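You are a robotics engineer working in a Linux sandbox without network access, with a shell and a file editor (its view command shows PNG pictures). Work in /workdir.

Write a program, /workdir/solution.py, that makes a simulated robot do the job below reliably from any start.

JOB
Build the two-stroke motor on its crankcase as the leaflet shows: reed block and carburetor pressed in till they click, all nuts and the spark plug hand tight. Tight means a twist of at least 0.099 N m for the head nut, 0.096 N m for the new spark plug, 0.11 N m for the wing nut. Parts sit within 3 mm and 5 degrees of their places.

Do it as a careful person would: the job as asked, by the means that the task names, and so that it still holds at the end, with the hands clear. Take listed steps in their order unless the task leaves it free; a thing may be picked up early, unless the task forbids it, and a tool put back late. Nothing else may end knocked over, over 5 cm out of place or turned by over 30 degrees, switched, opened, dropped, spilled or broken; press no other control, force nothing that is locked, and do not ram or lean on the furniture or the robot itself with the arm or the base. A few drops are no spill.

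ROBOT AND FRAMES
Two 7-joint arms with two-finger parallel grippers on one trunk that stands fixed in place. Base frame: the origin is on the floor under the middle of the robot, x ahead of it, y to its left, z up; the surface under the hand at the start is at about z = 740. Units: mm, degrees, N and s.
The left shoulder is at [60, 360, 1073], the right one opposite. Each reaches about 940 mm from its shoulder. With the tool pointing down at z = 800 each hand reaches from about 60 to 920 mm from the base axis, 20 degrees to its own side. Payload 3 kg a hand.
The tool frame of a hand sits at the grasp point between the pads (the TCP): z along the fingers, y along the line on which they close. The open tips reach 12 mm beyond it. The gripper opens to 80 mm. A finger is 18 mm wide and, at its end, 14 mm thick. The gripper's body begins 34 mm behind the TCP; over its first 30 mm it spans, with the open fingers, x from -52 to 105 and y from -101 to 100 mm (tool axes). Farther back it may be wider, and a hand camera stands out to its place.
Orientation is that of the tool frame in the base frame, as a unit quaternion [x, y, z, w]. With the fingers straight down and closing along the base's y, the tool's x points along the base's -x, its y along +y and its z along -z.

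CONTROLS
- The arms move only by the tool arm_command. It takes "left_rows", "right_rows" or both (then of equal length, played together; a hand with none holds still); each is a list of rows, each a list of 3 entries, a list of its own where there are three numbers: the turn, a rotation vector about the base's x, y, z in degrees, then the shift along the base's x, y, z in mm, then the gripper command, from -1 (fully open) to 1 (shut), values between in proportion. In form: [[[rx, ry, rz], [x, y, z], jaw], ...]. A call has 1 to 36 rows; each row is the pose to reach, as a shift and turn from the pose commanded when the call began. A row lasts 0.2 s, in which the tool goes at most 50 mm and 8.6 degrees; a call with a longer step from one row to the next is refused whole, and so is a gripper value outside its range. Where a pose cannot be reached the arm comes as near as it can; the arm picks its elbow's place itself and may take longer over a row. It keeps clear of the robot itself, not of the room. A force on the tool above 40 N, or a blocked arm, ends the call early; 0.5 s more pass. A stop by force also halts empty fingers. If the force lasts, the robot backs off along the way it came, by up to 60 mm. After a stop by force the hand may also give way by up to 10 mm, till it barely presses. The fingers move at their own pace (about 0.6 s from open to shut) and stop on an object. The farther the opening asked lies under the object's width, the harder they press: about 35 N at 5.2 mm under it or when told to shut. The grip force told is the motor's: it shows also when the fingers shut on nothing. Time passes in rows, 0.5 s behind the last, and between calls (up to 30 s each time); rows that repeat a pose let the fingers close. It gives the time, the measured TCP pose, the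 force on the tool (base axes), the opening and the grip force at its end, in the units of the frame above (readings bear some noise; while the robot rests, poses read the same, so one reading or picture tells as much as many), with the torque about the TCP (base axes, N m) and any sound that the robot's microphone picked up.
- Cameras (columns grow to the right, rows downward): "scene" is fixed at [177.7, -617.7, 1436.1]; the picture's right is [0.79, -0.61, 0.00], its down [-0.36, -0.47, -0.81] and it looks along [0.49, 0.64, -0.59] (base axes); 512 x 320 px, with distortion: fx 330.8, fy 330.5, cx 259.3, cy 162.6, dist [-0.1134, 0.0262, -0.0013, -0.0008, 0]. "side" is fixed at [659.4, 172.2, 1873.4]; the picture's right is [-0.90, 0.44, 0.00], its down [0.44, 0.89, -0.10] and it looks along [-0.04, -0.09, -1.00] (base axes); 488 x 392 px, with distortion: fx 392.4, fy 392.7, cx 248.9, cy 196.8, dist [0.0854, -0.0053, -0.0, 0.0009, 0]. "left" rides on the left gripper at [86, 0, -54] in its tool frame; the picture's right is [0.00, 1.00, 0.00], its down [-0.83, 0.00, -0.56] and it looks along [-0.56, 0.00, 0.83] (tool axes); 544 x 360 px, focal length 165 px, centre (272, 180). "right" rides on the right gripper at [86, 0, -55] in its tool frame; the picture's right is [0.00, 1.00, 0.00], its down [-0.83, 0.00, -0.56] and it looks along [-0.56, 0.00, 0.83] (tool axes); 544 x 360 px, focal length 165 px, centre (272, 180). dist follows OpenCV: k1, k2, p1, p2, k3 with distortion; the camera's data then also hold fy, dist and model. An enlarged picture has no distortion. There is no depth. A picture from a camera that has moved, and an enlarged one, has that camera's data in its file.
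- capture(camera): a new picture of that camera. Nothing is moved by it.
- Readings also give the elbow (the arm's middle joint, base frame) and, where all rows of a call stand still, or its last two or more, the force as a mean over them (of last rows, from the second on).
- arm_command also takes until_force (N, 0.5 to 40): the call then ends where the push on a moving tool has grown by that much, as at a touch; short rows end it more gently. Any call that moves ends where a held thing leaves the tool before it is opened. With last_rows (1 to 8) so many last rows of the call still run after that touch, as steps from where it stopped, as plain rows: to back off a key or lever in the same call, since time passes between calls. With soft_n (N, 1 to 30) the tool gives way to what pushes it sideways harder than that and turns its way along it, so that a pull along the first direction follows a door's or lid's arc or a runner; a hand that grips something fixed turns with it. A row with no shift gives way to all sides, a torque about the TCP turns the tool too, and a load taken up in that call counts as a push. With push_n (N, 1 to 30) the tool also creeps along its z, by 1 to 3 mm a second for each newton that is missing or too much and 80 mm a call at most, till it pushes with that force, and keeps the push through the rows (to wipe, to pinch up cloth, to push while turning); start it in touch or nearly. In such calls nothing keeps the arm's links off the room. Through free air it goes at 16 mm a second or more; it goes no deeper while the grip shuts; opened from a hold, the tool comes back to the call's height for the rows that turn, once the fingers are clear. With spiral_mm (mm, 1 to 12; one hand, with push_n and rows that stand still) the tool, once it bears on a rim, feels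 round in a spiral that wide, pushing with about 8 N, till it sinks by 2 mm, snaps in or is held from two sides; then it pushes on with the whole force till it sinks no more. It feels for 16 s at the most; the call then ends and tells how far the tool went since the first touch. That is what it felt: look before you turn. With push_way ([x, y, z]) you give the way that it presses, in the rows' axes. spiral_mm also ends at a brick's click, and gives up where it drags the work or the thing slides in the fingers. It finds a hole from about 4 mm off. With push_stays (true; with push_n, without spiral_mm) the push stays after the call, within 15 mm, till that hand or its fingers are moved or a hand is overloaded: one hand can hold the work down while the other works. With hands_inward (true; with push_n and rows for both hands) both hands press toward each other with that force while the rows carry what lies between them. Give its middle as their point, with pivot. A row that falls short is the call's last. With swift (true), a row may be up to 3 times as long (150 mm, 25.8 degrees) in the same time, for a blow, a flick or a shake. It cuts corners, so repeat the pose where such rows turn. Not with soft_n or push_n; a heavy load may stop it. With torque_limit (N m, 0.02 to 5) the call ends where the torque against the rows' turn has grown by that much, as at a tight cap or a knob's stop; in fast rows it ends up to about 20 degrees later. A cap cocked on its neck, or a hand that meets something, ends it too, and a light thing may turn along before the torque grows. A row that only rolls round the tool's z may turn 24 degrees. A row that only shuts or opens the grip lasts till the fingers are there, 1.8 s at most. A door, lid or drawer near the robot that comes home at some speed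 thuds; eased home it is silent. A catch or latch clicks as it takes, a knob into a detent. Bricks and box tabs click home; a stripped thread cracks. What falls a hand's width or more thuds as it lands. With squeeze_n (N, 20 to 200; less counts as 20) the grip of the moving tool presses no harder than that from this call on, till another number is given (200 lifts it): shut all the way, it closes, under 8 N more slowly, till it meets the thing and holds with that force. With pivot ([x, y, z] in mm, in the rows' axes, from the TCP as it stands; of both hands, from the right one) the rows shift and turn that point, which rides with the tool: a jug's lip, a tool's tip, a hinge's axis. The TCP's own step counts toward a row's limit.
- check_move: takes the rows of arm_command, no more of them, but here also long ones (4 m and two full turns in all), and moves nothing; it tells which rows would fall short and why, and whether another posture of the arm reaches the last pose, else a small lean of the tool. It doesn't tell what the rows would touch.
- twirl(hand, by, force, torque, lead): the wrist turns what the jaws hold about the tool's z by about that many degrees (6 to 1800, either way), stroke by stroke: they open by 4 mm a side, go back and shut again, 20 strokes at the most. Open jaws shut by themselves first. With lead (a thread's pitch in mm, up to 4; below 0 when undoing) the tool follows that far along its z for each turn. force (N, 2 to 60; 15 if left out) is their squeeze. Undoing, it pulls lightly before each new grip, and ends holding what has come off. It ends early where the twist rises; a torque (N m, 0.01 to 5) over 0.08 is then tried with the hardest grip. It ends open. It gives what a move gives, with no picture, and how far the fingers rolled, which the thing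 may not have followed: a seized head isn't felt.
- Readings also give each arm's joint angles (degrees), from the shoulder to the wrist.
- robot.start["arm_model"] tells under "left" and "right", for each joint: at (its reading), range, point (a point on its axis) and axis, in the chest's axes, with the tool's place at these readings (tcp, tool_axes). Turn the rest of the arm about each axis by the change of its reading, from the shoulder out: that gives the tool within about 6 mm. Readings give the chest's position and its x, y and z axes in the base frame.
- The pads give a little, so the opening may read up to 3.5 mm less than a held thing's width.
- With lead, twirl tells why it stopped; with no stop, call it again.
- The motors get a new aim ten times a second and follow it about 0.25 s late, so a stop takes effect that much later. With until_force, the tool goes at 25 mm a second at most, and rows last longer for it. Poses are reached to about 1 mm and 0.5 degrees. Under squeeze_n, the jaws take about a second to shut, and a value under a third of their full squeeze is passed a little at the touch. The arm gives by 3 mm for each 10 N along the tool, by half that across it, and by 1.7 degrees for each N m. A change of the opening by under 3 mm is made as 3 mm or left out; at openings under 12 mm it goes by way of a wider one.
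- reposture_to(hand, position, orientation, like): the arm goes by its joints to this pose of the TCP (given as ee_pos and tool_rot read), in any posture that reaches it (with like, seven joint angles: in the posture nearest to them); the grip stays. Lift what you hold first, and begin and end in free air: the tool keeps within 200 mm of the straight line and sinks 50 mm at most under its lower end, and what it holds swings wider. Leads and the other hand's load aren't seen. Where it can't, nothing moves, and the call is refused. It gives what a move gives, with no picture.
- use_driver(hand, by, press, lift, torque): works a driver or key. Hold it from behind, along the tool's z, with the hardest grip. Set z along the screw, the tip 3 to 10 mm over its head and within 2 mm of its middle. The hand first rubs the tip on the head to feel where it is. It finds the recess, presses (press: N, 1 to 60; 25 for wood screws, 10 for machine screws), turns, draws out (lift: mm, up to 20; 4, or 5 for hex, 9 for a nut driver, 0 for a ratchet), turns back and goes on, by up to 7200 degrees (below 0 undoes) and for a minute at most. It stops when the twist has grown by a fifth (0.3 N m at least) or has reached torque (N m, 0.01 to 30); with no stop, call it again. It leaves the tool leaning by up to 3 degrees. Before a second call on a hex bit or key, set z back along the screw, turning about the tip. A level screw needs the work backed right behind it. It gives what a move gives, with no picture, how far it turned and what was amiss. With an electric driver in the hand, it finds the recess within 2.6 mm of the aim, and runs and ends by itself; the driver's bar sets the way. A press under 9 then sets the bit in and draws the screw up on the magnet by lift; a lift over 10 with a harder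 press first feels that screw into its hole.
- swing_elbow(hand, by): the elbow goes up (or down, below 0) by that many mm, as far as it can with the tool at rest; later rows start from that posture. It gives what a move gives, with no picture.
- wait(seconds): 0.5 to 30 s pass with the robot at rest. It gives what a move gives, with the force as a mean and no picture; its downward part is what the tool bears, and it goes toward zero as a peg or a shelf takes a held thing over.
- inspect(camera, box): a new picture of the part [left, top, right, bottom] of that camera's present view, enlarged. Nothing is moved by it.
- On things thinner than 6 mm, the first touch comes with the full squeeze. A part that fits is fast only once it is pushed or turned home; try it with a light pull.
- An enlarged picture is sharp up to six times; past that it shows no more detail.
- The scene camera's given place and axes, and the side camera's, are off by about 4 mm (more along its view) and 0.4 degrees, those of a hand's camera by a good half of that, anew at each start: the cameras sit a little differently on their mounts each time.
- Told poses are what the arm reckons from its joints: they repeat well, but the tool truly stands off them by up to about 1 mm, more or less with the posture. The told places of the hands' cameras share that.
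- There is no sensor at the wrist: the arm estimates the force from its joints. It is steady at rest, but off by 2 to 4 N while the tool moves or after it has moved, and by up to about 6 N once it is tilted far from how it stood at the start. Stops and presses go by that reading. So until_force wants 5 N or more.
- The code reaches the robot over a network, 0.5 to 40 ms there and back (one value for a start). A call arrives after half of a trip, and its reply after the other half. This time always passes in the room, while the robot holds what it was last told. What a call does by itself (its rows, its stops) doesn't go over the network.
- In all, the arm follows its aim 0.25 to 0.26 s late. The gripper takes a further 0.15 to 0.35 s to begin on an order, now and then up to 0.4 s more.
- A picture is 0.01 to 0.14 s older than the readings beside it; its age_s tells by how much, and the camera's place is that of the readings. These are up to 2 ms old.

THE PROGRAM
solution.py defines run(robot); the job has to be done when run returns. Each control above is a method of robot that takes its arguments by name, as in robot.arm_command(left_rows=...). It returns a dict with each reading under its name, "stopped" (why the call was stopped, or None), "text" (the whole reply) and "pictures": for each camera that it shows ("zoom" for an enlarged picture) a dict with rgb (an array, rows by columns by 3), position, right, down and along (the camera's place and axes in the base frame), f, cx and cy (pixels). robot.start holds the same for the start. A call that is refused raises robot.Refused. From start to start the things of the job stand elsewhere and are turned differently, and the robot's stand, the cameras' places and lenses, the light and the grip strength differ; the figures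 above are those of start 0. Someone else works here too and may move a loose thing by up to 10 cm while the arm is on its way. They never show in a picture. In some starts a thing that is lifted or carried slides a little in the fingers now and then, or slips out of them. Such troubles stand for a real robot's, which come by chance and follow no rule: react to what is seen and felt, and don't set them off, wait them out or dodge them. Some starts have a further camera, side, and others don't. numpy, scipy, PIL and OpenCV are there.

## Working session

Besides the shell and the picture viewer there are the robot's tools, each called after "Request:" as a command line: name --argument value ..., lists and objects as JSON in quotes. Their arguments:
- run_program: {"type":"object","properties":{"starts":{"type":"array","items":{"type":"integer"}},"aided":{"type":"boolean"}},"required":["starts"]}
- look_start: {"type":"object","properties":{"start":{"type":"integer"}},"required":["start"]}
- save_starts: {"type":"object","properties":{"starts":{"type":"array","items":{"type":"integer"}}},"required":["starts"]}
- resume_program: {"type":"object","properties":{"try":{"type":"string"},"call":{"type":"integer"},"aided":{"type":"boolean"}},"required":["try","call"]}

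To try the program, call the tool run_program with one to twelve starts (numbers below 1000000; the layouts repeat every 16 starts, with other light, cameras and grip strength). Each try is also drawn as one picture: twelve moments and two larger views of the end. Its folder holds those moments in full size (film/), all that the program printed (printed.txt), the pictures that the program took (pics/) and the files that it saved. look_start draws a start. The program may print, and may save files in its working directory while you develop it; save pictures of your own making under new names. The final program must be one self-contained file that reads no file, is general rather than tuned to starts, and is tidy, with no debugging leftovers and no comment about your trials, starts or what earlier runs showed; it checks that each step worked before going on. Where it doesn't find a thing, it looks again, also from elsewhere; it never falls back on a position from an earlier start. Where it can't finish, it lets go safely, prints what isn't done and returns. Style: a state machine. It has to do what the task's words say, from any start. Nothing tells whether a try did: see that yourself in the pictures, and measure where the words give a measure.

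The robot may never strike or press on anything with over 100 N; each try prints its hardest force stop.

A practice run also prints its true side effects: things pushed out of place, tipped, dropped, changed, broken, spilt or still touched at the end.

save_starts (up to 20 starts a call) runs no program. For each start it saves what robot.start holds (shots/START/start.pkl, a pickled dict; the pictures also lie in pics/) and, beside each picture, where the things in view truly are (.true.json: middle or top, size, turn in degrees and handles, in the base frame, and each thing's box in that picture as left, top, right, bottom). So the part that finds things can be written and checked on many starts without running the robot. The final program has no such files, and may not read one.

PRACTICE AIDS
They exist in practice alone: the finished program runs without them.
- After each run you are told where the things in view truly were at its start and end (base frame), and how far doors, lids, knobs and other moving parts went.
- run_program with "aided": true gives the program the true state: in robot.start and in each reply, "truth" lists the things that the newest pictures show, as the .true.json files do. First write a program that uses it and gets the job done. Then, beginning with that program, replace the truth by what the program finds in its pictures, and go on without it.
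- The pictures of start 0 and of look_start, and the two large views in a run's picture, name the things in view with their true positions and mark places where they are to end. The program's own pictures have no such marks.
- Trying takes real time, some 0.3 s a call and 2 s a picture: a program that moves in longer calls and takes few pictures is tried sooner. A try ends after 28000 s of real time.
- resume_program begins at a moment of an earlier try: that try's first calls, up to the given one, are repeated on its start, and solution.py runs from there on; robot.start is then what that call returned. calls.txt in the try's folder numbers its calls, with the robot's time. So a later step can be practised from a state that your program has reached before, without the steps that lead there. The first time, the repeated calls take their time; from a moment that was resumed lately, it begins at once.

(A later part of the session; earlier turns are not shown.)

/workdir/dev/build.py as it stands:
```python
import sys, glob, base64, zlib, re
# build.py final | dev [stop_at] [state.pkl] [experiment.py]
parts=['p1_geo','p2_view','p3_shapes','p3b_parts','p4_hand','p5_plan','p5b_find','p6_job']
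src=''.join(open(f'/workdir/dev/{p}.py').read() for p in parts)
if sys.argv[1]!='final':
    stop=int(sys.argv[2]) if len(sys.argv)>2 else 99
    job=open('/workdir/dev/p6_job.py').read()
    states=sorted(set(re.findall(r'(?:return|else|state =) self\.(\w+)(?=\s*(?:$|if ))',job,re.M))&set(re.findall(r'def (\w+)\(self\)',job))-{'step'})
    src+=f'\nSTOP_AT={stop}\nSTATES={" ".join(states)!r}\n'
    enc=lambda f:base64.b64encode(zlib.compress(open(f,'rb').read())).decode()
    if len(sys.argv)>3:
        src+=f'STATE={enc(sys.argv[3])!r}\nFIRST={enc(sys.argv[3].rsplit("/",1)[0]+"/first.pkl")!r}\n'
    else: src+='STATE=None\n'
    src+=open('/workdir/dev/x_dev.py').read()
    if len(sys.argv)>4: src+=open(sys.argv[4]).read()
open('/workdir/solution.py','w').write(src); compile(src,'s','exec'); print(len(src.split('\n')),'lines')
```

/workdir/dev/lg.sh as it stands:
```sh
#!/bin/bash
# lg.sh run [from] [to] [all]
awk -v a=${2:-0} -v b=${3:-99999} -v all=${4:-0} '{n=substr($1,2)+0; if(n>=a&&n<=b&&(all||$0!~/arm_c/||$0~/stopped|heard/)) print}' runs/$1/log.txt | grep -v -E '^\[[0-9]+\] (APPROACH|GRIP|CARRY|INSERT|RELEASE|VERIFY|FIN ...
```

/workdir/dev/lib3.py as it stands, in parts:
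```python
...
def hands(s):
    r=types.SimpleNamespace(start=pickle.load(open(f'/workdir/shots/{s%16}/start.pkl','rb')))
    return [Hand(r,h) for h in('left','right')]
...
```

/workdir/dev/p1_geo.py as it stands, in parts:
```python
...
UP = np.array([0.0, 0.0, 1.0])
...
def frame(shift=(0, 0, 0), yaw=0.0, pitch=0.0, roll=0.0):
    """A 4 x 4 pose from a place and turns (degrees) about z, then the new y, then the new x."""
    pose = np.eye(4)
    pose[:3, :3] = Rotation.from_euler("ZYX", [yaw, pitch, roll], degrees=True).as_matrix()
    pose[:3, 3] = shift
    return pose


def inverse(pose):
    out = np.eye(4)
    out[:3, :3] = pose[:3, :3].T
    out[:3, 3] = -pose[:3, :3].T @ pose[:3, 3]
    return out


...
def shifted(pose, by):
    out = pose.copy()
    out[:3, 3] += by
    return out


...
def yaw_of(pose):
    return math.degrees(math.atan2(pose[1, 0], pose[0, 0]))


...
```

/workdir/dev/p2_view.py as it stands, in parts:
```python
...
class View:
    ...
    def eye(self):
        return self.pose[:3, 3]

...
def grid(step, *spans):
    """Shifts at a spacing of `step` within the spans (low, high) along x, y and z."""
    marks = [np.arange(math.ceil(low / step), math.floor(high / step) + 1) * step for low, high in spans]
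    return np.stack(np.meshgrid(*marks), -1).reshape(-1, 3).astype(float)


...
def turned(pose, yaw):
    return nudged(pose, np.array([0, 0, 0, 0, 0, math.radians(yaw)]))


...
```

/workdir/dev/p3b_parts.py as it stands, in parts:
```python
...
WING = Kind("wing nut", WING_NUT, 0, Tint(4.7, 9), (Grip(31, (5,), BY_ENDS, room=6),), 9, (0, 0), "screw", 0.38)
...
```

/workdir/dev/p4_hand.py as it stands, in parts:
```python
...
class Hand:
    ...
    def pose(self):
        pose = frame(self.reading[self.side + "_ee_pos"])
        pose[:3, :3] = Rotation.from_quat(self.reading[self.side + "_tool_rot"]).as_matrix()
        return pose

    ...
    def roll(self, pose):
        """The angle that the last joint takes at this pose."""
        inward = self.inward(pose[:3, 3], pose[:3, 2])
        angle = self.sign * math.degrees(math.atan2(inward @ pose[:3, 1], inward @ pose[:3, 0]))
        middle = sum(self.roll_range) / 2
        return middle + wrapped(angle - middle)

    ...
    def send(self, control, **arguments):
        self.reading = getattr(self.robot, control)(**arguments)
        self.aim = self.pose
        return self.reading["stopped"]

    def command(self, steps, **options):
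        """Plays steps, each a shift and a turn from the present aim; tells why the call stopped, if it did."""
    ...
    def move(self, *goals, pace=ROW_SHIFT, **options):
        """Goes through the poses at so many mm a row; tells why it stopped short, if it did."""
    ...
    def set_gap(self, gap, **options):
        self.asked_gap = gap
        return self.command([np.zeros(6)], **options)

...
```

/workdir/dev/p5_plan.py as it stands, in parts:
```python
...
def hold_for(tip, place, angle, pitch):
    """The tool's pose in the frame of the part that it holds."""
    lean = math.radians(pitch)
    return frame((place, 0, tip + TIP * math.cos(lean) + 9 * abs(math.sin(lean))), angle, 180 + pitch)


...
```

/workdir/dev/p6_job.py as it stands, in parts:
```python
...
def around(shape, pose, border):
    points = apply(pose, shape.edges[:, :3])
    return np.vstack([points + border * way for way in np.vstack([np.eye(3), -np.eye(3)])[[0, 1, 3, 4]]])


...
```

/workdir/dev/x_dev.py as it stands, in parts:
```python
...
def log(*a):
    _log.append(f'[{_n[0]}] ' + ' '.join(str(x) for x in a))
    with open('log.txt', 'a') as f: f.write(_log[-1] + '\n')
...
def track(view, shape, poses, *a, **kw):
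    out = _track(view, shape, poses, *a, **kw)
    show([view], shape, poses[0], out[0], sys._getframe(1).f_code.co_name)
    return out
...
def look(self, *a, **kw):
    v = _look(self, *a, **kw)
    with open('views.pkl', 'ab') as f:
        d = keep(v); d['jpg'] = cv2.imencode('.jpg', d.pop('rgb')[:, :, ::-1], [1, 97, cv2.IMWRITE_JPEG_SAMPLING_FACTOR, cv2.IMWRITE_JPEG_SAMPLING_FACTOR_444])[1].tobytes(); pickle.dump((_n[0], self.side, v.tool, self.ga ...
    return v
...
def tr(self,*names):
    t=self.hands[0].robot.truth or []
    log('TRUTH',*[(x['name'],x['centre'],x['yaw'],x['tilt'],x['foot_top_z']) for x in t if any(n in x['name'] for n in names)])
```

```bash
cd /workdir; W=190 dev/lg.sh 027_start0 521 999 1 | grep -v " fit " | sed -E 's/ t [0-9.]+//; s/arm_c r//'
```

```text
[521]  1 {'squeeze_n': 200} [734.9, -21.0, 957.5] F [-0.8, -0.5, 0.7] M [-0.16, -0.06, -0.02] gap 7.7 0.1 
[522]  12 [735.2, -21.4, 954.4] F [0.0, -0.3, 0.1] M [-0.03, 0.22, 0.08] gap 7.7 0.1 
[523]  3 [735.2, -21.6, 944.1] F [0.1, -1.5, 1.7] M [-0.07, 0.05, 0.05] gap 7.7 0.0 
[524]  12 [735.0, -21.7, 943.9] F [-0.9, -1.3, -0.3] M [-0.05, 0.08, -0.12] gap 8.0 0.1 
[524] ROLL -63 45 h 4.8 yaw 179
[525]  2 [734.9, -21.6, 955.4] F [-0.3, -1.3, -0.1] M [-0.05, 0.05, -0.11] gap 7.7 0.0 
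[526] nut h [-0.14 -0.06 4.21] yaw 174.8 0.43
[526] TRUTH ('reed block', [735.0, -22.0, 821.0], 90.0, 0, [800.0, 841.0]) ('small carburetor', [735.0, -36.0, 879.0], -90.0, 0, [831.0, 927.0]) ('wing nut', [735.0, -22.0, 931.0], 175.0, 0,
[527]  21 [735.5, -21.4, 954.6] F [-0.4, -0.8, 1.4] M [-0.13, 0.15, -0.03] gap 7.7 0.1 
[528]  4 [735.4, -21.5, 955.3] F [0.1, -1.6, 0.6] M [-0.12, 0.13, -0.02] gap 7.7 0.0 
[529]  3 [735.2, -21.2, 943.7] F [-0.2, -1.0, 1.6] M [-0.12, 0.1, -0.05] gap 7.7 0.1 
[530]  12 [734.8, -21.8, 943.6] F [-0.2, -1.1, 0.3] M [-0.27, 0.11, 0.14] gap 7.7 0.3 
[530] ROLL -153 46 h 4.4 yaw 179
[531]  2 [734.8, -21.7, 955.5] F [-0.9, -2.0, -0.6] M [-0.03, 0.12, 0.01] gap 7.7 0.1 
[532]  21 [734.6, -21.3, 955.1] F [-0.3, -1.1, 1.5] M [-0.07, -0.08, -0.13] gap 7.7 0.1 
[533]  4 [735.0, -21.2, 954.3] F [-0.3, -1.5, 1.6] M [-0.21, 0.02, 0.13] gap 7.7 0.1 
[534]  3 [735.1, -21.4, 943.1] F [0.5, -1.3, 1.0] M [-0.15, 0.1, -0.11] gap 7.7 0.1 
[535]  12 [734.9, -21.6, 943.1] F [-0.1, -1.1, 0.2] M [-0.1, 0.31, 0.12] gap 7.7 0.2 
[535] ROLL -152 46 h 4.0 yaw 179
[536]  2 [735.2, -21.5, 955.2] F [0.6, -0.2, -0.2] M [-0.14, 0.23, -0.1] gap 7.7 0.1 
[537] nut h [-0.17 -0.02 3.49] yaw 174.6 0.43
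[537] TRUTH ('reed block', [735.0, -22.0, 821.0], 90.0, 0, [800.0, 841.0]) ('small carburetor', [735.0, -36.0, 879.0], -90.0, 0, [831.0, 927.0]) ('wing nut', [735.0, -22.0, 930.0], 175.0, 0,
[538]  21 [734.8, -21.2, 954.1] F [-0.3, -1.0, -0.2] M [0.07, -0.04, -0.04] gap 7.7 0.1 
[539]  4 [735.3, -21.3, 954.0] F [-0.8, -1.5, 0.7] M [0.06, 0.06, -0.12] gap 7.7 0.1 
[540]  3 [735.2, -20.8, 943.0] F [-0.3, -1.3, 1.0] M [0.07, 0.16, 0.01] gap 7.7 0.1 
[541]  12 [734.9, -21.7, 942.9] F [-0.3, -1.6, 1.4] M [-0.1, 0.2, -0.07] gap 7.7 0.7 
[541] ROLL -152 45 h 3.6 yaw 179
[542]  2 [734.9, -21.6, 954.4] F [-0.3, -2.4, 0.2] M [0.07, 0.07, -0.05] gap 7.7 0.1 
[543]  21 [735.8, -21.1, 954.5] F [0.1, -0.8, 0.5] M [-0.3, 0.33, -0.06] gap 7.7 0.1 
[544]  4 [735.0, -21.7, 952.9] F [-0.7, -0.6, 0.1] M [-0.09, 0.07, -0.02] gap 7.7 0.0 
[545]  3 [734.6, -20.9, 942.8] F [0.0, -0.7, 1.5] M [-0.04, -0.01, -0.18] gap 7.7 0.2 
[546]  12 [734.9, -21.7, 942.7] F [-0.4, -1.7, 0.4] M [-0.05, -0.02, 0.0] gap 8.0 1.0 
[546] ROLL -153 45 h 3.2 yaw 179
[547]  2 [734.6, -21.3, 954.9] F [0.3, -0.9, 0.7] M [-0.08, 0.17, 0.01] gap 7.7 0.1 
[548] nut h [-0.13 -0.05 3.23] yaw 172.4 0.38
[548] TRUTH ('reed block', [735.0, -22.0, 821.0], 90.0, 0, [800.0, 841.0]) ('small carburetor', [735.0, -36.0, 879.0], -90.0, 0, [831.0, 927.0]) ('wing nut', [735.0, -22.0, 929.0], 175.0, 0,
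[549]  21 [735.0, -21.2, 953.1] F [-0.4, -1.4, -0.3] M [0.0, 0.19, 0.12] gap 7.7 0.0 
[550]  4 [734.9, -20.8, 953.6] F [0.2, -1.8, 0.0] M [-0.18, -0.02, -0.02] gap 7.7 0.1 
[551]  3 [735.2, -21.2, 942.8] F [-0.1, -0.9, 0.1] M [-0.23, 0.09, 0.03] gap 7.7 0.0 
[552]  12 [735.2, -21.9, 942.1] F [-0.2, 0.0, 1.1] M [-0.08, 0.07, -0.04] gap 7.7 0.6 
[552] ROLL -152 46 h 2.8 yaw 179
[553]  2 [734.9, -21.4, 954.5] F [0.7, -1.8, 1.1] M [0.16, 0.35, -0.1] gap 7.7 0.0 
[554]  21 [735.3, -21.7, 953.2] F [-0.4, -1.9, -0.4] M [-0.07, 0.1, 0.09] gap 7.7 0.0 
[555]  4 [735.3, -21.4, 952.8] F [0.2, -1.7, 1.0] M [-0.08, 0.03, 0.16] gap 7.7 0.0 
[556]  3 [735.1, -21.3, 941.6] F [-0.5, -0.7, 1.5] M [-0.16, 0.19, -0.02] gap 7.7 0.0 
[557]  12 [734.8, -21.5, 941.5] F [0.6, -0.9, 1.0] M [-0.17, 0.29, 0.16] gap 7.7 0.1 
[557] ROLL -152 45 h 2.41 yaw 179
[558]  2 [734.7, -21.3, 954.0] F [-1.0, -1.2, 0.1] M [-0.04, -0.08, -0.03] gap 7.7 0.1 
[559] nut h [-0.15 -0.12 1.93] yaw 174.8 0.46
[559] TRUTH ('reed block', [735.0, -22.0, 821.0], 90.0, 0, [800.0, 841.0]) ('small carburetor', [735.0, -36.0, 879.0], -90.0, 0, [831.0, 927.0]) ('wing nut', [735.0, -22.0, 928.0], 175.0, 0,
[560]  21 [734.8, -21.0, 952.2] F [-1.2, -0.9, 1.0] M [-0.06, 0.11, -0.02] gap 7.7 0.0 
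[561]  4 [735.2, -21.9, 952.1] F [-1.0, -1.0, 0.0] M [-0.17, 0.0, -0.13] gap 7.7 0.0 
[562]  3 [735.1, -21.3, 941.5] F [-1.5, -1.1, 0.6] M [-0.01, -0.05, 0.12] gap 7.7 0.0 
[563]  12 [735.2, -21.4, 941.6] F [-1.9, -1.8, 1.7] M [-0.02, 0.04, 0.0] gap 8.0 0.9 
[563] ROLL -153 45 h 2.01 yaw 179
[564]  2 [734.8, -21.5, 953.2] F [-0.8, -1.2, 0.1] M [-0.09, -0.02, 0.01] gap 7.7 0.1 
[565]  21 [734.8, -21.5, 952.6] F [-0.5, -1.4, 1.3] M [0.0, 0.13, 0.12] gap 7.7 0.0 
[566]  4 [734.9, -21.3, 952.2] F [0.0, -2.0, 0.9] M [0.02, 0.18, -0.03] gap 7.7 0.0 
[567]  3 [735.3, -21.2, 941.3] F [-0.8, -1.2, 2.0] M [-0.09, 0.16, 0.02] gap 7.7 0.0 
[568]  12 [735.0, -21.5, 940.5] F [-0.4, -3.2, 0.4] M [0.17, 0.18, -0.12] gap 7.7 1.0 
[568] ROLL -153 45 h 1.61 yaw 179
[569]  2 [735.0, -21.3, 952.8] F [0.2, -2.3, -0.5] M [0.24, 0.24, -0.02] gap 7.7 0.1 
[570] nut h [-0.19 -0.04 1. ] yaw 175.1 0.45
[570] TRUTH ('reed block', [735.0, -22.0, 821.0], 90.0, 0, [800.0, 841.0]) ('small carburetor', [735.0, -36.0, 879.0], -90.0, 0, [831.0, 927.0]) ('wing nut', [735.0, -22.0, 927.0], 175.0, 0,
[570] END 131
```

```bash
cd /workdir; cat > dev/e1.py <<'EOF'
def EXPERIMENT(self):
    hand=self.hands[1]; kind=WING; hand.asked_gap=8
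    def see():
        view=hand.look(around(kind.shape,nut,5))
        p,c=track(view,kind.shape,[turned(nut,y) for y in (0,-8,8,-16,16,-24,24)],grid(0.5,(-1,1),(-1,1),(-3,3)),0.5,np.array([.3,.3,3,.5,.5,10]),np.eye(4))
        log('nut h',(p-self.seat(hand))[:3,3],'yaw',round(yaw_of(p),1),round(c,2)); return p
    seat=self.seat(hand)
    h=1.2; yaw=175
    done=False
    for i in range(6):
        nut=frame(seat[:3,3]+h*UP,yaw)
        goal=min((nut@hold_for(11,0,a,0) for a in (0,180)),key=lambda g:abs(hand.roll(g)+100))
        hand.move(shifted(goal,11*UP))
        hand.move(goal,pace=4)
        out=[]
        for k in range(1,21):
            hand.move(turned(goal,-10*k))
            f=hand.reading['right_finger_force']; out.append((f,hand.gap))
            if f>7 or 'heard' in hand.reading['text']: done=True; break
        log('STEPS',out)
        yaw=yaw_of(hand.pose)+22
        h-=0.4
        if done:
            hand.send('wait',seconds=1); hand.set_gap(30); hand.send('wait',seconds=1)
        hand.move(shifted(hand.aim,12*UP),pace=6)
        nut=frame(seat[:3,3]+h*UP,yaw); see(); tr(self,'wing','carb','reed')
        if done: break
    return None
EOF
python dev/build.py dev 99 runs/019_start0/state_500.pkl dev/e1.py
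```

```text
1568 lines
```

Request:
resume_program --try "027_start0" --call 570 --aided true

```text
start 0: the program ran to its end; ended at 1687 s after 92 calls; force stops 0; side effects: none; picture: runs/028_start0/film.png
truly, at the start (base frame, mm): base gasket middle [676.0, 365.0, 761.0], turned -98.0 degrees; finned cylinder middle [785.0, 240.0, 766.0], turned -101.0 degrees; head gasket middle [659.0, 246.0, 761.0], turned -98.0 degrees; cylinder head middle [776.0, 393.0, 754.0], turned -99.0 degrees; head washer middle [607.0, 390.0, 760.0], turned -98.0 degrees; head washer middle [599.0, 340.0, 760.0], turned -98.0 degrees; head washer middle [592.0, 291.0, 760.0], turned -98.0 degrees; head washer middle [585.0, 241.0, 760.0], turned -98.0 degrees; filter dish middle [754.0, -153.0, 745.0], turned -104.0 degrees; pleated filter middle [804.0, -238.0, 754.0], turned -108.0 degrees; filter cover middle [721.0, -350.0, 745.0], turned -101.0 degrees; head nut middle [603.0, -137.0, 746.0], turned -53.0 degrees; head nut middle [674.0, -187.0, 746.0], turned -42.0 degrees; head nut middle [648.0, -97.0, 746.0], turned -31.0 degrees; head nut middle [614.0, -288.0, 746.0], turned -33.0 degrees; new spark plug middle [929.0, -164.0, 789.0], turned -106.0 degrees
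truly, at the end (base frame, mm): finned cylinder middle [735.0, 88.0, 848.0], turned -90.0 degrees; head gasket middle [735.0, 80.0, 874.0], turned -90.0 degrees; cylinder head middle [735.0, 80.0, 889.0], turned -90.0 degrees; head washer middle [715.0, 53.0, 901.0], turned 22.0 degrees; head washer middle [715.0, 108.0, 901.0], turned -24.0 degrees; filter dish middle [735.0, -21.0, 889.0], turned -135.0 degrees; pleated filter middle [735.0, -22.0, 900.0], turned -94.0 degrees; filter cover middle [734.0, -22.0, 912.0], turned -42.0 degrees; head nut middle [755.0, 53.0, 909.0], turned -38.0 degrees; head nut middle [755.0, 107.0, 909.0], turned -2.0 degrees; head nut middle [715.0, 107.0, 909.0], turned 33.0 degrees; head nut middle [715.0, 53.0, 909.0], turned -90.0 degrees; new spark plug middle [735.0, 80.0, 926.0], turned -135.0 degrees; reed block middle [735.0, -21.0, 821.0], turned 89.0 degrees; small carburetor middle [734.0, -36.0, 879.0], turned -91.0 degrees; wing nut middle [735.0, -21.0, 926.0], turned -68.0 degrees
```

```bash
cd /workdir; grep -E "STEPS|TRUTH|nut h" runs/028_start0/log.txt | cut -c1-300; W=190 dev/lg.sh 028_start0 0 999 1 | grep -v " fit " | sed -E 's/ t [0-9.]+//; s/arm_c r//' | tail -18 | cut -c1-130
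```

```text
[524] STEPS [(0.0, 7.7), (0.4, 7.7), (0.2, 7.7), (0.9, 7.7), (0.3, 7.7), (0.5, 7.7), (0.7, 7.7), (0.8, 7.7), (0.7, 7.7), (0.1, 7.7), (1.1, 7.7), (0.8, 8.0), (0.3, 7.7), (1.0, 8.0), (0.6, 8.0), (0.5, 7.7), (0.9, 7.7), (0.5, 7.7), (0.6, 7.7), (0.4, 7.7)]
[526] nut h [-0.28 -0.16  0.12] yaw 168.8 0.44
[526] TRUTH ('reed block', [735.0, -22.0, 821.0], 90.0, 0, [800.0, 841.0]) ('small carburetor', [735.0, -36.0, 879.0], -90.0, 0, [831.0, 927.0]) ('wing nut', [735.0, -22.0, 927.0], -11.0, 0, [918.0, 936.0])
[549] STEPS [(0.1, 7.7), (0.1, 7.7), (0.8, 7.7), (0.5, 7.7), (1.3, 7.7), (1.1, 8.0), (0.8, 7.7), (0.4, 7.7), (0.6, 7.7), (1.0, 7.7), (0.5, 7.7), (0.2, 7.7), (0.6, 7.7), (0.6, 7.7), (0.7, 7.7), (0.9, 7.7), (0.9, 7.7), (0.1, 7.7), (0.8, 7.7), (0.7, 7.7)]
[551] nut h [-0.25 -0.23  0.25] yaw 170.9 0.43
[551] TRUTH ('reed block', [735.0, -22.0, 821.0], 90.0, 0, [800.0, 841.0]) ('small carburetor', [735.0, -36.0, 879.0], -90.0, 0, [831.0, 927.0]) ('wing nut', [735.0, -22.0, 927.0], 171.0, 0, [918.0, 936.0])
[574] STEPS [(0.0, 7.7), (0.1, 7.7), (1.0, 7.7), (0.4, 7.7), (1.2, 7.7), (0.1, 7.7), (1.2, 8.0), (1.0, 7.7), (0.3, 7.7), (0.4, 7.7), (0.4, 7.7), (0.8, 7.7), (0.6, 7.7), (1.0, 7.7), (0.4, 7.7), (0.8, 7.7), (1.3, 8.0), (1.1, 7.7), (0.9, 7.7), (0.6, 7.7)]
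[576] nut h [-0.26 -0.18 -0.7 ] yaw -178.4 0.37
[576] TRUTH ('reed block', [735.0, -22.0, 821.0], 90.0, 0, [800.0, 841.0]) ('small carburetor', [735.0, -36.0, 879.0], -90.0, 0, [831.0, 927.0]) ('wing nut', [735.0, -22.0, 926.0], -8.0, 0, [917.0, 935.0])
[587] STEPS [(0.1, 7.7), (0.1, 7.7), (1.3, 7.7), (0.8, 7.7), (0.8, 8.0), (0.9, 8.0), (0.8, 8.0), (0.4, 7.7)]
[592] nut h [ 0.08 -0.12  0.59] yaw -78.3 0.42
[592] TRUTH ('reed block', [735.0, -21.0, 821.0], 89.0, 0, [800.0, 841.0]) ('small carburetor', [734.0, -36.0, 879.0], -91.0, 0, [831.0, 927.0]) ('wing nut', [735.0, -21.0, 926.0], -68.0, 0, [917.0, 935.0])
[578]  4 [735.3, -21.2, 950.1] F [0.4, -1.9, 0.6] M [-0.03, 0.3, -0.05] gap 7.7 0.1 
[579]  3 [735.5, -21.3, 939.2] F [-0.3, -2.4, 1.3] M [0.03, 0.16, -0.09] gap 7.7 0.1 
[580]  2 [735.0, -21.7, 939.6] F [-0.2, -1.8, 1.9] M [-0.01, 0.28, 0.14] gap 7.7 0.1 
[581]  2 [735.5, -21.8, 938.9] F [-0.3, -0.9, 0.7] M [-0.13, 0.04, -0.04] gap 7.7 0.1 
[582]  2 [735.5, -21.7, 938.5] F [-0.8, -2.1, 0.8] M [-0.04, -0.03, 0.19] gap 7.7 1.3 
[583]  2 [735.5, -21.8, 938.5] F [-0.3, -1.6, -0.5] M [0.03, 0.02, 0.01] gap 7.7 0.8 
[584]  2 [735.4, -21.8, 938.9] F [-0.2, -1.9, -0.2] M [0.03, 0.08, -0.17] gap 8.0 0.8 
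[585]  2 [735.4, -21.9, 938.9] F [-0.4, -2.6, 0.0] M [-0.05, -0.03, 0.01] gap 8.0 0.9 
[586]  2 [735.5, -21.6, 938.9] F [-1.2, -3.7, 1.3] M [-0.09, 0.17, 0.21] gap 8.0 0.8 
[587]  2 [736.0, -21.4, 939.4] F [-0.5, -0.8, 0.2] M [-0.2, 0.14, 0.1] gap 7.7 0.4 heard: pop
[587] STEPS [(0.1, 7.7), (0.1, 7.7), (1.3, 7.7), (0.8, 7.7), (0.8, 8.0), (0.9, 8.0), (0.8, 8.0), (0.4, 7.7)]
[588] wait r 0 {'seconds': 1} [735.6, -21.3, 939.4] F [-1.0, -0.8, -0.1] M [-0.16, 0.14, 0.13] gap 7.7 0.4 heard: snap
[589]  1 [735.6, -21.3, 939.4] F [-0.3, -0.6, 0.0] M [-0.14, 0.14, 0.11] gap 29.8 0.1 
[590] wait r 0 {'seconds': 1} [735.6, -21.3, 939.4] F [-0.3, -0.5, 0.1] M [-0.17, 0.14, 0.14] gap 29.8 0.1 
[591]  2 [735.5, -21.4, 951.0] F [-0.5, -0.3, 0.8] M [-0.16, 0.05, -0.02] gap 29.8 0.0 
[592] nut h [0.08 -0.12 0.59] yaw -78.3 0.42
[592] TRUTH ('reed block', [735.0, -21.0, 821.0], 89.0, 0, [800.0, 841.0]) ('small carburetor', [734.0, -36.0, 879.0], -91.0, 0, [
[592] END 165
```

```bash
cd /workdir; cat > dev/e1.py <<'EOF'
def EXPERIMENT(self):
    hand=self.hands[1]; kind=WING; hand.asked_gap=8
    def see():
        view=hand.look(around(kind.shape,nut,5))
        p,c=track(view,kind.shape,[turned(nut,y) for y in (0,-8,8,-16,16,-24,24)],grid(0.5,(-1,1),(-1,1),(-3,3)),0.5,np.array([.3,.3,3,.5,.5,10]),np.eye(4))
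        log('nut h',(p-self.seat(hand))[:3,3],'yaw',round(yaw_of(p),1),round(c,2)); return p
    seat=self.seat(hand)
    h=-0.3; yaw=-8
    nut=frame(seat[:3,3]+h*UP,yaw)
    goal=min((nut@hold_for(9,0,a,0) for a in (0,180)),key=lambda g:abs(hand.roll(g)+100))
    hand.move(shifted(goal,13*UP))
    hand.move(shifted(goal,2.5*UP),pace=4)
    hand.command([np.zeros(6)]*4,push_n=15)
    for k in range(1,30):
        hand.command([np.array([0,0,0,0,0,-math.radians(6 if k>5 else 10)])]*2,push_n=15)
        f=hand.reading['right_finger_force']
        log('yaw',round(yaw_of(hand.pose),1))
        if f>12 or 'crack' in hand.reading['text']: break
    hand.send('wait',seconds=1); hand.set_gap(30); hand.send('wait',seconds=1)
    yaw=yaw_of(hand.pose)+22
    hand.move(shifted(hand.pose,12*UP),pace=6)
    nut=frame(seat[:3,3]+h*UP,yaw); see(); tr(self,'wing','carb','reed')
    return None
EOF
python dev/build.py dev 99 runs/019_start0/state_500.pkl dev/e1.py; grep -n "" runs/028_start0/calls.txt | sed -n '640,648p' | cut -c1-150
```

```text
1563 lines
640:640 1662.3 s arm_command
641:641 1663.2 s arm_command
642:642 1664.2 s arm_command
643:643 1665.1 s arm_command
644:644 1666.1 s arm_command
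645:645 1667.0 s arm_command
646:646 1667.1 s inspect
647:647 1672.1 s arm_command
648:648 1673.5 s arm_command
```

Request:
resume_program --try "028_start0" --call 646 --aided true

```text
start 0: the program ran to its end; ended at 1710 s after 39 calls; force stops 0; side effects: none; picture: runs/029_start0/film.png
truly, at the start (base frame, mm): base gasket middle [676.0, 365.0, 761.0], turned -98.0 degrees; finned cylinder middle [785.0, 240.0, 766.0], turned -101.0 degrees; head gasket middle [659.0, 246.0, 761.0], turned -98.0 degrees; cylinder head middle [776.0, 393.0, 754.0], turned -99.0 degrees; head washer middle [607.0, 390.0, 760.0], turned -98.0 degrees; head washer middle [599.0, 340.0, 760.0], turned -98.0 degrees; head washer middle [592.0, 291.0, 760.0], turned -98.0 degrees; head washer middle [585.0, 241.0, 760.0], turned -98.0 degrees; filter dish middle [754.0, -153.0, 745.0], turned -104.0 degrees; pleated filter middle [804.0, -238.0, 754.0], turned -108.0 degrees; filter cover middle [721.0, -350.0, 745.0], turned -101.0 degrees; head nut middle [603.0, -137.0, 746.0], turned -53.0 degrees; head nut middle [674.0, -187.0, 746.0], turned -42.0 degrees; head nut middle [648.0, -97.0, 746.0], turned -31.0 degrees; head nut middle [614.0, -288.0, 746.0], turned -33.0 degrees; new spark plug middle [929.0, -164.0, 789.0], turned -106.0 degrees
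truly, at the end (base frame, mm): base gasket middle [735.0, 80.0, 821.0], turned -90.0 degrees; finned cylinder middle [735.0, 88.0, 848.0], turned -90.0 degrees; head gasket middle [735.0, 80.0, 874.0], turned -90.0 degrees; cylinder head middle [735.0, 80.0, 889.0], turned -90.0 degrees; head washer middle [755.0, 107.0, 901.0], turned 6.0 degrees; head washer middle [715.0, 53.0, 901.0], turned 22.0 degrees; head washer middle [715.0, 108.0, 901.0], turned -24.0 degrees; head washer middle [755.0, 54.0, 901.0], turned -39.0 degrees; filter dish middle [736.0, -21.0, 890.0], turned -136.0 degrees; pleated filter middle [737.0, -21.0, 901.0], turned -95.0 degrees; filter cover middle [736.0, -22.0, 913.0], turned -44.0 degrees; head nut middle [755.0, 53.0, 909.0], turned -38.0 degrees; head nut middle [755.0, 107.0, 909.0], turned -2.0 degrees; head nut middle [715.0, 107.0, 909.0], turned 33.0 degrees; head nut middle [715.0, 53.0, 909.0], turned -90.0 degrees; new spark plug middle [735.0, 80.0, 926.0], turned -135.0 degrees
```

```bash
cd /workdir; W=190 dev/lg.sh 029_start0 0 999 1 | grep -v " fit " | sed -E "s/ t [0-9.]+//; s/arm_c r//; s/\{'push_n': 15\}//" | cut -c1-170 | awk '/ yaw [-0-9.]+$/{printf " %s\n",$3; next}{printf "%s%s", (p?"\n":""), $0; p=1; next}' | grep -v '^$'
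```

```text
[502]  22 [735.6, -22.0, 949.9] F [-0.2, -1.3, 0.8] M [-0.17, 0.03, -0.05] gap 7.7 0.0 
[503]  3 [735.7, -21.7, 950.2] F [0.4, -1.8, 0.8] M [-0.05, 0.21, -0.03] gap 7.7 0.1 
[504]  3 [735.9, -21.5, 939.2] F [-0.3, -1.1, 1.9] M [0.01, 0.07, 0.14] gap 7.7 0.1 
[505]  4  [736.1, -21.1, 938.4] F [-2.2, -1.6, 15.0] M [-0.06, 0.19, 0.0] gap 7.7 0.0 
[506]  2  [736.1, -21.2, 938.4] F [-2.9, -2.2, 15.1] M [-0.02, 0.01, 0.02] gap 7.7 0.0  -18.2
[507]  2  [736.6, -21.1, 938.4] F [-2.9, -2.4, 14.3] M [-0.12, 0.09, 0.01] gap 7.7 0.1 heard: pop -27.9
[508]  2  [736.2, -21.5, 938.3] F [-2.6, -2.2, 15.1] M [0.1, 0.14, -0.12] gap 7.7 0.4 heard: snap -38.1
[509]  2  [736.3, -21.5, 938.3] F [-3.0, -5.0, 15.5] M [0.02, 0.22, 0.02] gap 7.7 0.2  -48.3
[510]  2  [736.4, -21.9, 938.2] F [-2.0, -4.2, 14.6] M [-0.19, 0.27, 0.11] gap 7.7 0.2  -58.2
[511]  2  [736.4, -21.9, 938.2] F [-2.7, -4.5, 14.3] M [-0.17, 0.28, 0.08] gap 7.7 0.6  -63.8
[512]  2  [736.5, -22.0, 938.2] F [-2.4, -4.4, 15.4] M [-0.04, 0.34, -0.06] gap 7.7 1.7  -70.0
[513]  2  [736.5, -22.1, 938.2] F [-2.2, -4.2, 13.6] M [-0.35, 0.25, 0.02] gap 7.7 0.9  -76.4
[514]  2  [736.8, -22.2, 938.2] F [-2.5, -5.1, 16.0] M [0.02, 0.06, -0.04] gap 8.0 1.2  -82.1
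[515]  2  [736.8, -22.4, 938.2] F [-3.7, -4.4, 14.5] M [-0.05, 0.02, 0.03] gap 8.0 2.2  -88.2
[516]  2  [736.6, -22.6, 938.1] F [-4.5, -3.6, 16.8] M [-0.25, 0.19, 0.05] gap 8.0 1.9  -94.0
[517]  2  [736.4, -22.6, 938.1] F [-3.6, -4.9, 13.7] M [-0.17, 0.05, -0.1] gap 8.0 1.6  -100.0
[518]  2  [736.4, -22.8, 938.1] F [-3.7, -3.6, 15.7] M [-0.15, 0.27, 0.02] gap 8.0 1.7  -106.3
[519]  2  [736.1, -22.8, 938.1] F [-3.1, -4.3, 14.1] M [-0.22, 0.18, -0.03] gap 8.0 1.8  -112.0
[520]  2  [735.9, -22.4, 938.2] F [-2.2, -4.4, 16.1] M [-0.18, 0.12, -0.07] gap 8.0 1.3 heard: pop -118.2
[521]  2  [736.1, -21.8, 938.2] F [-2.4, -4.2, 12.9] M [0.06, 0.32, -0.06] gap 8.0 1.1  -124.2
[522]  2  [735.9, -22.0, 938.3] F [-2.8, -2.3, 15.5] M [-0.33, 0.32, -0.07] gap 7.7 0.7  -129.9
[523]  2  [736.4, -21.2, 938.1] F [-2.3, -3.7, 14.2] M [-0.04, 0.1, -0.08] gap 7.7 0.1  -136.0
[524]  2  [736.1, -21.6, 938.2] F [-4.0, -1.8, 16.0] M [-0.09, 0.1, -0.07] gap 7.7 1.3 heard: snap -142.1
[525]  2  [736.3, -21.4, 938.2] F [-2.5, -2.1, 15.3] M [-0.19, 0.02, -0.11] gap 8.0 0.6 heard: pop -148.2
[526]  2  [736.1, -21.4, 938.1] F [-2.2, -1.7, 16.0] M [-0.05, 0.17, 0.11] gap 8.0 1.7  -154.1
[527]  2  [736.4, -21.2, 938.1] F [-2.7, -2.9, 15.5] M [-0.11, 0.06, -0.07] gap 8.0 1.3  -160.0
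[528]  2  [736.1, -21.1, 938.1] F [-2.7, -3.0, 16.2] M [-0.06, 0.04, -0.08] gap 8.0 1.5  -166.1
[529]  2  [736.0, -21.1, 938.0] F [-1.6, -2.7, 14.5] M [-0.13, 0.25, -0.12] gap 8.0 1.9  -172.1
[530]  2  [736.3, -21.4, 938.0] F [-2.1, -1.5, 14.8] M [-0.04, 0.37, 0.06] gap 8.0 1.7 heard: snap -177.7
[531]  2  [736.1, -21.3, 938.1] F [-2.6, -1.8, 15.1] M [-0.04, 0.22, -0.07] gap 8.3 1.8  176.0
[532]  2  [736.3, -21.4, 938.0] F [-2.7, -2.0, 14.8] M [-0.17, -0.02, 0.13] gap 8.3 2.2  170.0
[533]  2  [736.2, -21.5, 938.1] F [-2.8, -1.7, 14.7] M [0.08, 0.14, 0.01] gap 8.3 2.8  164.1
[534]  2  [736.3, -21.4, 938.0] F [-5.5, -6.1, 16.6] M [-0.01, 0.33, 0.11] gap 8.3 2.7  158.2
[535] wait r 0 {'seconds': 1} [736.3, -21.3, 938.0] F [-1.4, -3.4, 15.1] M [0.0, 0.31, 0.03] gap 8.6 2.9 heard: pop
[536]  1 [736.3, -20.8, 939.3] F [0.7, -1.4, 3.5] M [-0.04, 0.04, 0.16] gap 30.4 0.1 
[537] wait r 0 {'seconds': 1} [736.3, -20.9, 939.3] F [0.5, -1.6, 3.5] M [-0.05, 0.03, 0.16] gap 30.4 0.0 
[538]  2 [735.3, -21.8, 940.2] F [0.4, -1.3, -0.4] M [-0.09, 0.21, 0.11] gap 30.4 0.1 
[539] nut h [-0.42 -1.05 -1.3 ] yaw 162.4 0.2
[539] TRUTH
[539] END 84
```

```bash
cd /workdir; tail -7 runs/029_start0/calls.txt | cut -c1-100; cat > dev/e1.py <<'EOF'
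def EXPERIMENT(self):
    hand=self.hands[1]; kind=WING; hand.asked_gap=8
    def T():
        hand.robot.inspect(camera='scene',box=[200,100,400,225]); tr(self,'wing','carb','reed','cover')
    T()
    for k in range(1,30):
        hand.command([np.array([0,0,0,0,0,-math.radians(4)])]*2,push_n=22)
        f=hand.reading['right_finger_force']
        log('yaw',round(yaw_of(hand.pose),1))
        if k%5==0: T()
        if f>16 or 'crack' in hand.reading['text'] or hand.roll(hand.pose)>100: break
    hand.send('wait',seconds=1); T(); hand.set_gap(30); hand.send('wait',seconds=1)
    hand.move(shifted(hand.pose,12*UP),pace=6); T()
    return None
EOF
python dev/build.py dev 99 runs/019_start0/state_500.pkl dev/e1.py
cat > dev/lg2.sh <<'EOF'
#!/bin/bash
W=260 /workdir/dev/lg.sh $1 ${2:-0} ${3:-99999} 1 | grep -v " fit " | sed -E "s/ t [0-9.]+//; s/arm_c r//; s/\{'push_n': [0-9]+\}//; s/\.0,/,/g; s/\.0\]/]/g; s/small //" | awk '/\] yaw [-0-9.]+$/{printf " %s",$3; next}{printf "\n%s", $0}'
EOF
chmod +x dev/lg2.sh
```

```text
679 1703.4 s arm_command
680 1704.4 s arm_command
681 1705.9 s wait
682 1707.5 s arm_command
683 1709.0 s wait
684 1710.0 s arm_command
685 1710.0 s inspect
1554 lines
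```

Request:
resume_program --try "029_start0" --call 680 --aided true

```text
start 0: the program ran to its end; ended at 1726 s after 23 calls; force stops 0; side effects: none; picture: runs/030_start0/film.png
truly, at the start (base frame, mm): base gasket middle [676.0, 365.0, 761.0], turned -98.0 degrees; finned cylinder middle [785.0, 240.0, 766.0], turned -101.0 degrees; head gasket middle [659.0, 246.0, 761.0], turned -98.0 degrees; cylinder head middle [776.0, 393.0, 754.0], turned -99.0 degrees; head washer middle [607.0, 390.0, 760.0], turned -98.0 degrees; head washer middle [599.0, 340.0, 760.0], turned -98.0 degrees; head washer middle [592.0, 291.0, 760.0], turned -98.0 degrees; head washer middle [585.0, 241.0, 760.0], turned -98.0 degrees; filter dish middle [754.0, -153.0, 745.0], turned -104.0 degrees; pleated filter middle [804.0, -238.0, 754.0], turned -108.0 degrees; filter cover middle [721.0, -350.0, 745.0], turned -101.0 degrees; head nut middle [603.0, -137.0, 746.0], turned -53.0 degrees; head nut middle [674.0, -187.0, 746.0], turned -42.0 degrees; head nut middle [648.0, -97.0, 746.0], turned -31.0 degrees; head nut middle [614.0, -288.0, 746.0], turned -33.0 degrees; new spark plug middle [929.0, -164.0, 789.0], turned -106.0 degrees
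truly, at the end (base frame, mm): base gasket middle [735.0, 80.0, 821.0], turned -90.0 degrees; finned cylinder middle [735.0, 88.0, 848.0], turned -90.0 degrees; head gasket middle [735.0, 80.0, 874.0], turned -90.0 degrees; cylinder head middle [735.0, 80.0, 889.0], turned -90.0 degrees; head washer middle [715.0, 53.0, 901.0], turned 22.0 degrees; head washer middle [715.0, 108.0, 901.0], turned -24.0 degrees; head washer middle [755.0, 54.0, 901.0], turned -39.0 degrees; filter dish middle [736.0, -21.0, 888.0], turned -139.0 degrees; pleated filter middle [736.0, -22.0, 900.0], turned -99.0 degrees; filter cover middle [735.0, -22.0, 912.0], turned -49.0 degrees; head nut middle [755.0, 53.0, 909.0], turned -38.0 degrees; head nut middle [755.0, 107.0, 909.0], turned -2.0 degrees; head nut middle [715.0, 107.0, 909.0], turned 33.0 degrees; head nut middle [715.0, 53.0, 909.0], turned -90.0 degrees; new spark plug middle [735.0, 80.0, 926.0], turned -135.0 degrees; reed block middle [735.0, -22.0, 820.0], turned 88.0 degrees
```

```bash
cd /workdir; dev/lg2.sh 030_start0
```

```text
[502] TRUTH ('filter cover', [735, -22, 912], -46, 0, [907, 917])
[503]  2  [736.7, -21.4, 937.8] F [-3.7, -2.7, 20] M [-0.2, 0.12, 0.12] gap 8.6 2.9  154.1
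[504]  2  [736.2, -21.6, 938.1] F [-0.6, -1.5, 3.9] M [-0.02, 0.23, 0] gap 8.3 0.3 heard: snap stopped in row 2 (right hand): the held thing left the tool 150.3
[505]  2  [737.7, -21.5, 938] F [-2.9, -2.5, 16.9] M [-0.13, 0.22, -0.04] gap 8.6 1.1 heard: pop 146.3
[506]  2  [737.7, -21.6, 937.9] F [-2.7, -3.7, 21.5] M [-0.04, 0.22, -0.02] gap 8.6 1.8  142.2
[507]  2  [737.8, -21.9, 937.9] F [-3.3, -3.2, 21] M [-0.16, 0.26, 0.12] gap 8.6 2.1  138.3
[508] TRUTH ('filter cover', [735, -22, 912], -47, 0, [907, 917])
[509]  2  [738.2, -21.4, 938] F [-2.8, -3.7, 21.5] M [-0.07, 0.14, 0.11] gap 8.3 1.5  134.5
[510]  2  [738.1, -21.8, 938.1] F [-2.9, -4.2, 22.5] M [-0.01, 0.33, 0.18] gap 8.6 2.4  130.2
[511]  2  [737.8, -22.3, 938.1] F [-2.3, -4.9, 22.4] M [-0.2, 0.3, 0.21] gap 8.6 1.9  126.5
[512]  2  [738.1, -22.3, 938.2] F [-4.7, -5.3, 23.4] M [-0.07, 0.32, 0.08] gap 8.6 3.2  122.5
[513]  2  [738.1, -22, 938.1] F [-3.7, -5.9, 22.8] M [0.09, 0.33, -0.04] gap 8.6 3.0  118.1
[514] TRUTH ('filter cover', [735, -22, 912], -48, 1, [906, 917])
[515]  2  [738.1, -22.4, 938] F [-3.6, -4.1, 21.9] M [-0.29, 0.29, 0.09] gap 8.6 2.4  114.2
[516]  2  [737.7, -22.5, 938] F [-4, -5.9, 23.1] M [0, 0.24, 0] gap 8.6 2.1  110.4
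[517]  2  [737.8, -22.9, 938] F [-3.9, -5.2, 21.7] M [-0.16, 0.33, 0.17] gap 8.6 2.7  106.3
[518] wait r 0 {'seconds': 1} [737.5, -22.1, 938] F [-4.2, -5, 21.6] M [-0.12, 0.2, 0.21] gap 8.6 3.3 
[519] TRUTH ('filter cover', [736, -21, 912], -49, 1, [906, 917])
[520]  1 [737.3, -22.5, 938.3] F [-0.4, -0.7, 0.7] M [-0.23, 0.01, -0.06] gap 30.4 0.0 
[521] wait r 0 {'seconds': 1} [737.3, -22.5, 938.4] F [-0.4, -0.7, 0.6] M [-0.24, 0.01, -0.06] gap 30.4 0.1 
[522]  2 [737.2, -21.2, 936.9] F [-0.2, -1.6, 0.1] M [-0.04, 0.07, -0.13] gap 30.4 0.2 
[523] TRUTH ('filter cover', [735, -22, 912], -49, 0, [907, 917])
[523] END 49
```

```bash
cd /workdir; cat > dev/e0.py <<'EOF'
def TT(self,hand):
    hand.robot.inspect(camera=hand.side,box=[136,90,408,270]); tr(self,'wing','carb','reed','cover')
def SEE(self,hand,h,yaw):
    kind=WING; nut=frame(self.seat(hand)[:3,3]+h*UP,yaw)
    view=hand.look(around(kind.shape,nut,5))
    p,c=track(view,kind.shape,[turned(nut,y) for y in range(0,180,8)],grid(0.5,(-1,1),(-1,1),(-3,3)),0.5,np.array([1,1,3,.5,.5,10]),np.eye(4))
    log('nut h',(p-self.seat(hand))[:3,3],'yaw',round(yaw_of(p),1),round(c,2)); return p
EOF
cat dev/e0.py > dev/e1.py; cat >> dev/e1.py <<'EOF'
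def EXPERIMENT(self):
    hand=self.hands[1]; hand.set_gap(42)
    nut=SEE(self,hand,0,-8); TT(self,hand)
    goal=min((nut@hold_for(5,0,a,0) for a in (90,270)),key=lambda g:abs(hand.roll(g)+100))
    hand.move(shifted(goal,13*UP))
    hand.move(goal,pace=4)
    nut=SEE(self,hand,0,-8); log('off',(inverse(hand.pose)@nut)[:3,3])
    for i in range(3):
        stop=hand.send("twirl", hand=hand.side, by=360, force=15, torque=0.16)
        hand.set_gap(42); TT(self,hand)
        if stop: break
    hand.move(shifted(hand.pose,20*UP),pace=6); TT(self,hand)
    return None
EOF
python dev/build.py dev 99 runs/019_start0/state_500.pkl dev/e1.py
```

```text
1560 lines
```

Request:
resume_program --try "028_start0" --call 646 --aided true

```text
start 0: the program ran to its end; ended at 1681 s after 12 calls; force stops 0; side effects: none; picture: runs/031_start0/film.png
truly, at the start (base frame, mm): base gasket middle [676.0, 365.0, 761.0], turned -98.0 degrees; finned cylinder middle [785.0, 240.0, 766.0], turned -101.0 degrees; head gasket middle [659.0, 246.0, 761.0], turned -98.0 degrees; cylinder head middle [776.0, 393.0, 754.0], turned -99.0 degrees; head washer middle [607.0, 390.0, 760.0], turned -98.0 degrees; head washer middle [599.0, 340.0, 760.0], turned -98.0 degrees; head washer middle [592.0, 291.0, 760.0], turned -98.0 degrees; head washer middle [585.0, 241.0, 760.0], turned -98.0 degrees; filter dish middle [754.0, -153.0, 745.0], turned -104.0 degrees; pleated filter middle [804.0, -238.0, 754.0], turned -108.0 degrees; filter cover middle [721.0, -350.0, 745.0], turned -101.0 degrees; head nut middle [603.0, -137.0, 746.0], turned -53.0 degrees; head nut middle [674.0, -187.0, 746.0], turned -42.0 degrees; head nut middle [648.0, -97.0,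 746.0], turned -31.0 degrees; head nut middle [614.0, -288.0, 746.0], turned -33.0 degrees; new spark plug middle [929.0, -164.0, 789.0], turned -106.0 degrees
truly, at the end (base frame, mm): finned cylinder middle [735.0, 88.0, 848.0], turned -90.0 degrees; head gasket middle [735.0, 80.0, 874.0], turned -90.0 degrees; cylinder head middle [735.0, 80.0, 889.0], turned -90.0 degrees; head washer middle [755.0, 107.0, 901.0], turned 6.0 degrees; head washer middle [755.0, 54.0, 901.0], turned -39.0 degrees; filter dish middle [735.0, -21.0, 889.0], turned -134.0 degrees; pleated filter middle [735.0, -22.0, 900.0], turned -92.0 degrees; filter cover middle [734.0, -22.0, 912.0], turned -41.0 degrees; head nut middle [755.0, 53.0, 909.0], turned -38.0 degrees; head nut middle [755.0, 107.0, 909.0], turned -2.0 degrees; head nut middle [715.0, 107.0, 909.0], turned 33.0 degrees; head nut middle [715.0, 53.0, 909.0], turned -90.0 degrees; new spark plug middle [735.0, 80.0, 926.0], turned -135.0 degrees; reed block middle [735.0, -21.0, 820.0], turned 91.0 degrees; small carburetor middle [735.0, -36.0, 879.0], turned -90.0 degrees; wing nut middle [735.0, -21.0, 926.0], turned -18.0 degrees
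```

```bash
cd /workdir; dev/lg2.sh 031_start0
```

```text
[502]  1 [735.3, -21.6, 951.1] F [0.6, -0.8, 0.6] M [-0.12, 0.23, 0.02] gap 41.6 0.1 
[503] nut h [-1.57 0.41 1.42] yaw -8.5 0.36
[504] TRUTH ('filter cover', [735, -22, 912], -41, 0, [907, 917])
[505]  13 [734.4, -21.2, 948.3] F [-0.9, -1.1, 0.7] M [0.01, -0.05, -0.15] gap 41.6 0.0 
[506]  4 [734, -20.9, 934.4] F [-0.2, -2.4, 1.5] M [0, -0.04, 0.07] gap 41.6 0.1 
[507] nut h [-0.14 -0.23 0.65] yaw -7.5 0.51
[507] off [0.68 -1.26 17.77]
[508] twirl r 0 {'by': 360, 'force': 15, 'torque': 0.16} [733.9, -20.7, 934.7] F [1.5, -2, 0.4] M [0.1, 0.09, -0.07] gap 30.1 19.9 heard: pop fingers rolled: 11.0 strokes: 1 stopped: it has come off its thread and is still held
[509]  1 [733.9, -20.7, 934.7] F [0.8, -1.4, 0.8] M [0.15, 0.17, -0.13] gap 41.9 0.0 
[510] TRUTH ('filter cover', [734, -22, 912], -41, 0, [907, 917])
[511]  4 [733.6, -20.8, 954.4] F [0.8, -2, 0.3] M [-0.03, 0.25, -0.04] gap 41.9 0.2 
[512] TRUTH ('filter cover', [734, -22, 912], -41, 0, [907, 917])
[512] END 16
```

```bash
cd /workdir; cat dev/e0.py > dev/e1.py; cat >> dev/e1.py <<'EOF'
def EXPERIMENT(self):
    hand=self.hands[1]; hand.set_gap(42)
    nut=frame(self.seat(hand)[:3,3],-8)
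    goal=min((nut@hold_for(5,0,a,0) for a in (90,270)),key=lambda g:abs(hand.roll(g)+100))
    hand.move(shifted(goal,13*UP))
    hand.move(goal,pace=4)
    def centre():
        for i in range(4):
            nut=SEE(self,hand,0,-8); off=(inverse(hand.pose)@nut)[:3,3]; log('off',off)
            if abs(off[1])<0.25: break
            hand.move(shifted(hand.aim,hand.pose[:3,1]*off[1]))
    for P,way in ((6,(1,0,0)),(6,(0,1,0)),(3,(-1,0,0)),(0,(0,-1,0))):
        log('TEST',P,way)
        centre()
        hand.set_gap(0,squeeze_n=200)
        base=hand.aim.copy()
        hand.command([np.array([0,0,-P*(j+1)/3,0,0,0]) for j in range(3)]); 
        for k in range(6):
            hand.command([np.r_[0.7*np.array(way),0,0,0]]*2)
            if 'pop' in hand.reading['text']: break
        hand.set_gap(42); hand.move(goal); TT(self,hand)
    hand.move(shifted(hand.pose,40*UP),pace=6); TT(self,hand)
    return None
EOF
python dev/build.py dev 99 runs/019_start0/state_500.pkl dev/e1.py
```

```text
1570 lines
```

Request:
resume_program --try "028_start0" --call 646 --aided true

```text
start 0: the program ran to its end; ended at 1717 s after 57 calls; force stops 0; side effects: none; picture: runs/032_start0/film.png
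truly, at the start (base frame, mm): base gasket middle [676.0, 365.0, 761.0], turned -98.0 degrees; finned cylinder middle [785.0, 240.0, 766.0], turned -101.0 degrees; head gasket middle [659.0, 246.0, 761.0], turned -98.0 degrees; cylinder head middle [776.0, 393.0, 754.0], turned -99.0 degrees; head washer middle [607.0, 390.0, 760.0], turned -98.0 degrees; head washer middle [599.0, 340.0, 760.0], turned -98.0 degrees; head washer middle [592.0, 291.0, 760.0], turned -98.0 degrees; head washer middle [585.0, 241.0, 760.0], turned -98.0 degrees; filter dish middle [754.0, -153.0, 745.0], turned -104.0 degrees; pleated filter middle [804.0, -238.0, 754.0], turned -108.0 degrees; filter cover middle [721.0, -350.0, 745.0], turned -101.0 degrees; head nut middle [603.0, -137.0, 746.0], turned -53.0 degrees; head nut middle [674.0, -187.0, 746.0], turned -42.0 degrees; head nut middle [648.0, -97.0, 746.0], turned -31.0 degrees; head nut middle [614.0, -288.0, 746.0], turned -33.0 degrees; new spark plug middle [929.0, -164.0, 789.0], turned -106.0 degrees
truly, at the end (base frame, mm): finned cylinder middle [735.0, 88.0, 848.0], turned -90.0 degrees; head gasket middle [735.0, 80.0, 874.0], turned -90.0 degrees; cylinder head middle [735.0, 80.0, 889.0], turned -90.0 degrees; head washer middle [755.0, 107.0, 901.0], turned 6.0 degrees; head washer middle [715.0, 53.0, 901.0], turned 22.0 degrees; head washer middle [715.0, 108.0, 901.0], turned -24.0 degrees; head washer middle [755.0, 54.0, 901.0], turned -39.0 degrees; filter dish middle [735.0, -21.0, 889.0], turned -134.0 degrees; pleated filter middle [734.0, -22.0, 900.0], turned -94.0 degrees; filter cover middle [735.0, -22.0, 912.0], turned -42.0 degrees; head nut middle [755.0, 53.0, 909.0], turned -38.0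 degrees; head nut middle [755.0, 107.0, 909.0], turned -2.0 degrees; head nut middle [715.0, 107.0, 909.0], turned 33.0 degrees; head nut middle [715.0, 53.0, 909.0], turned -90.0 degrees; new spark plug middle [735.0, 80.0, 926.0], turned -135.0 degrees; reed block middle [735.0, -22.0, 820.0], turned 90.0 degrees
```

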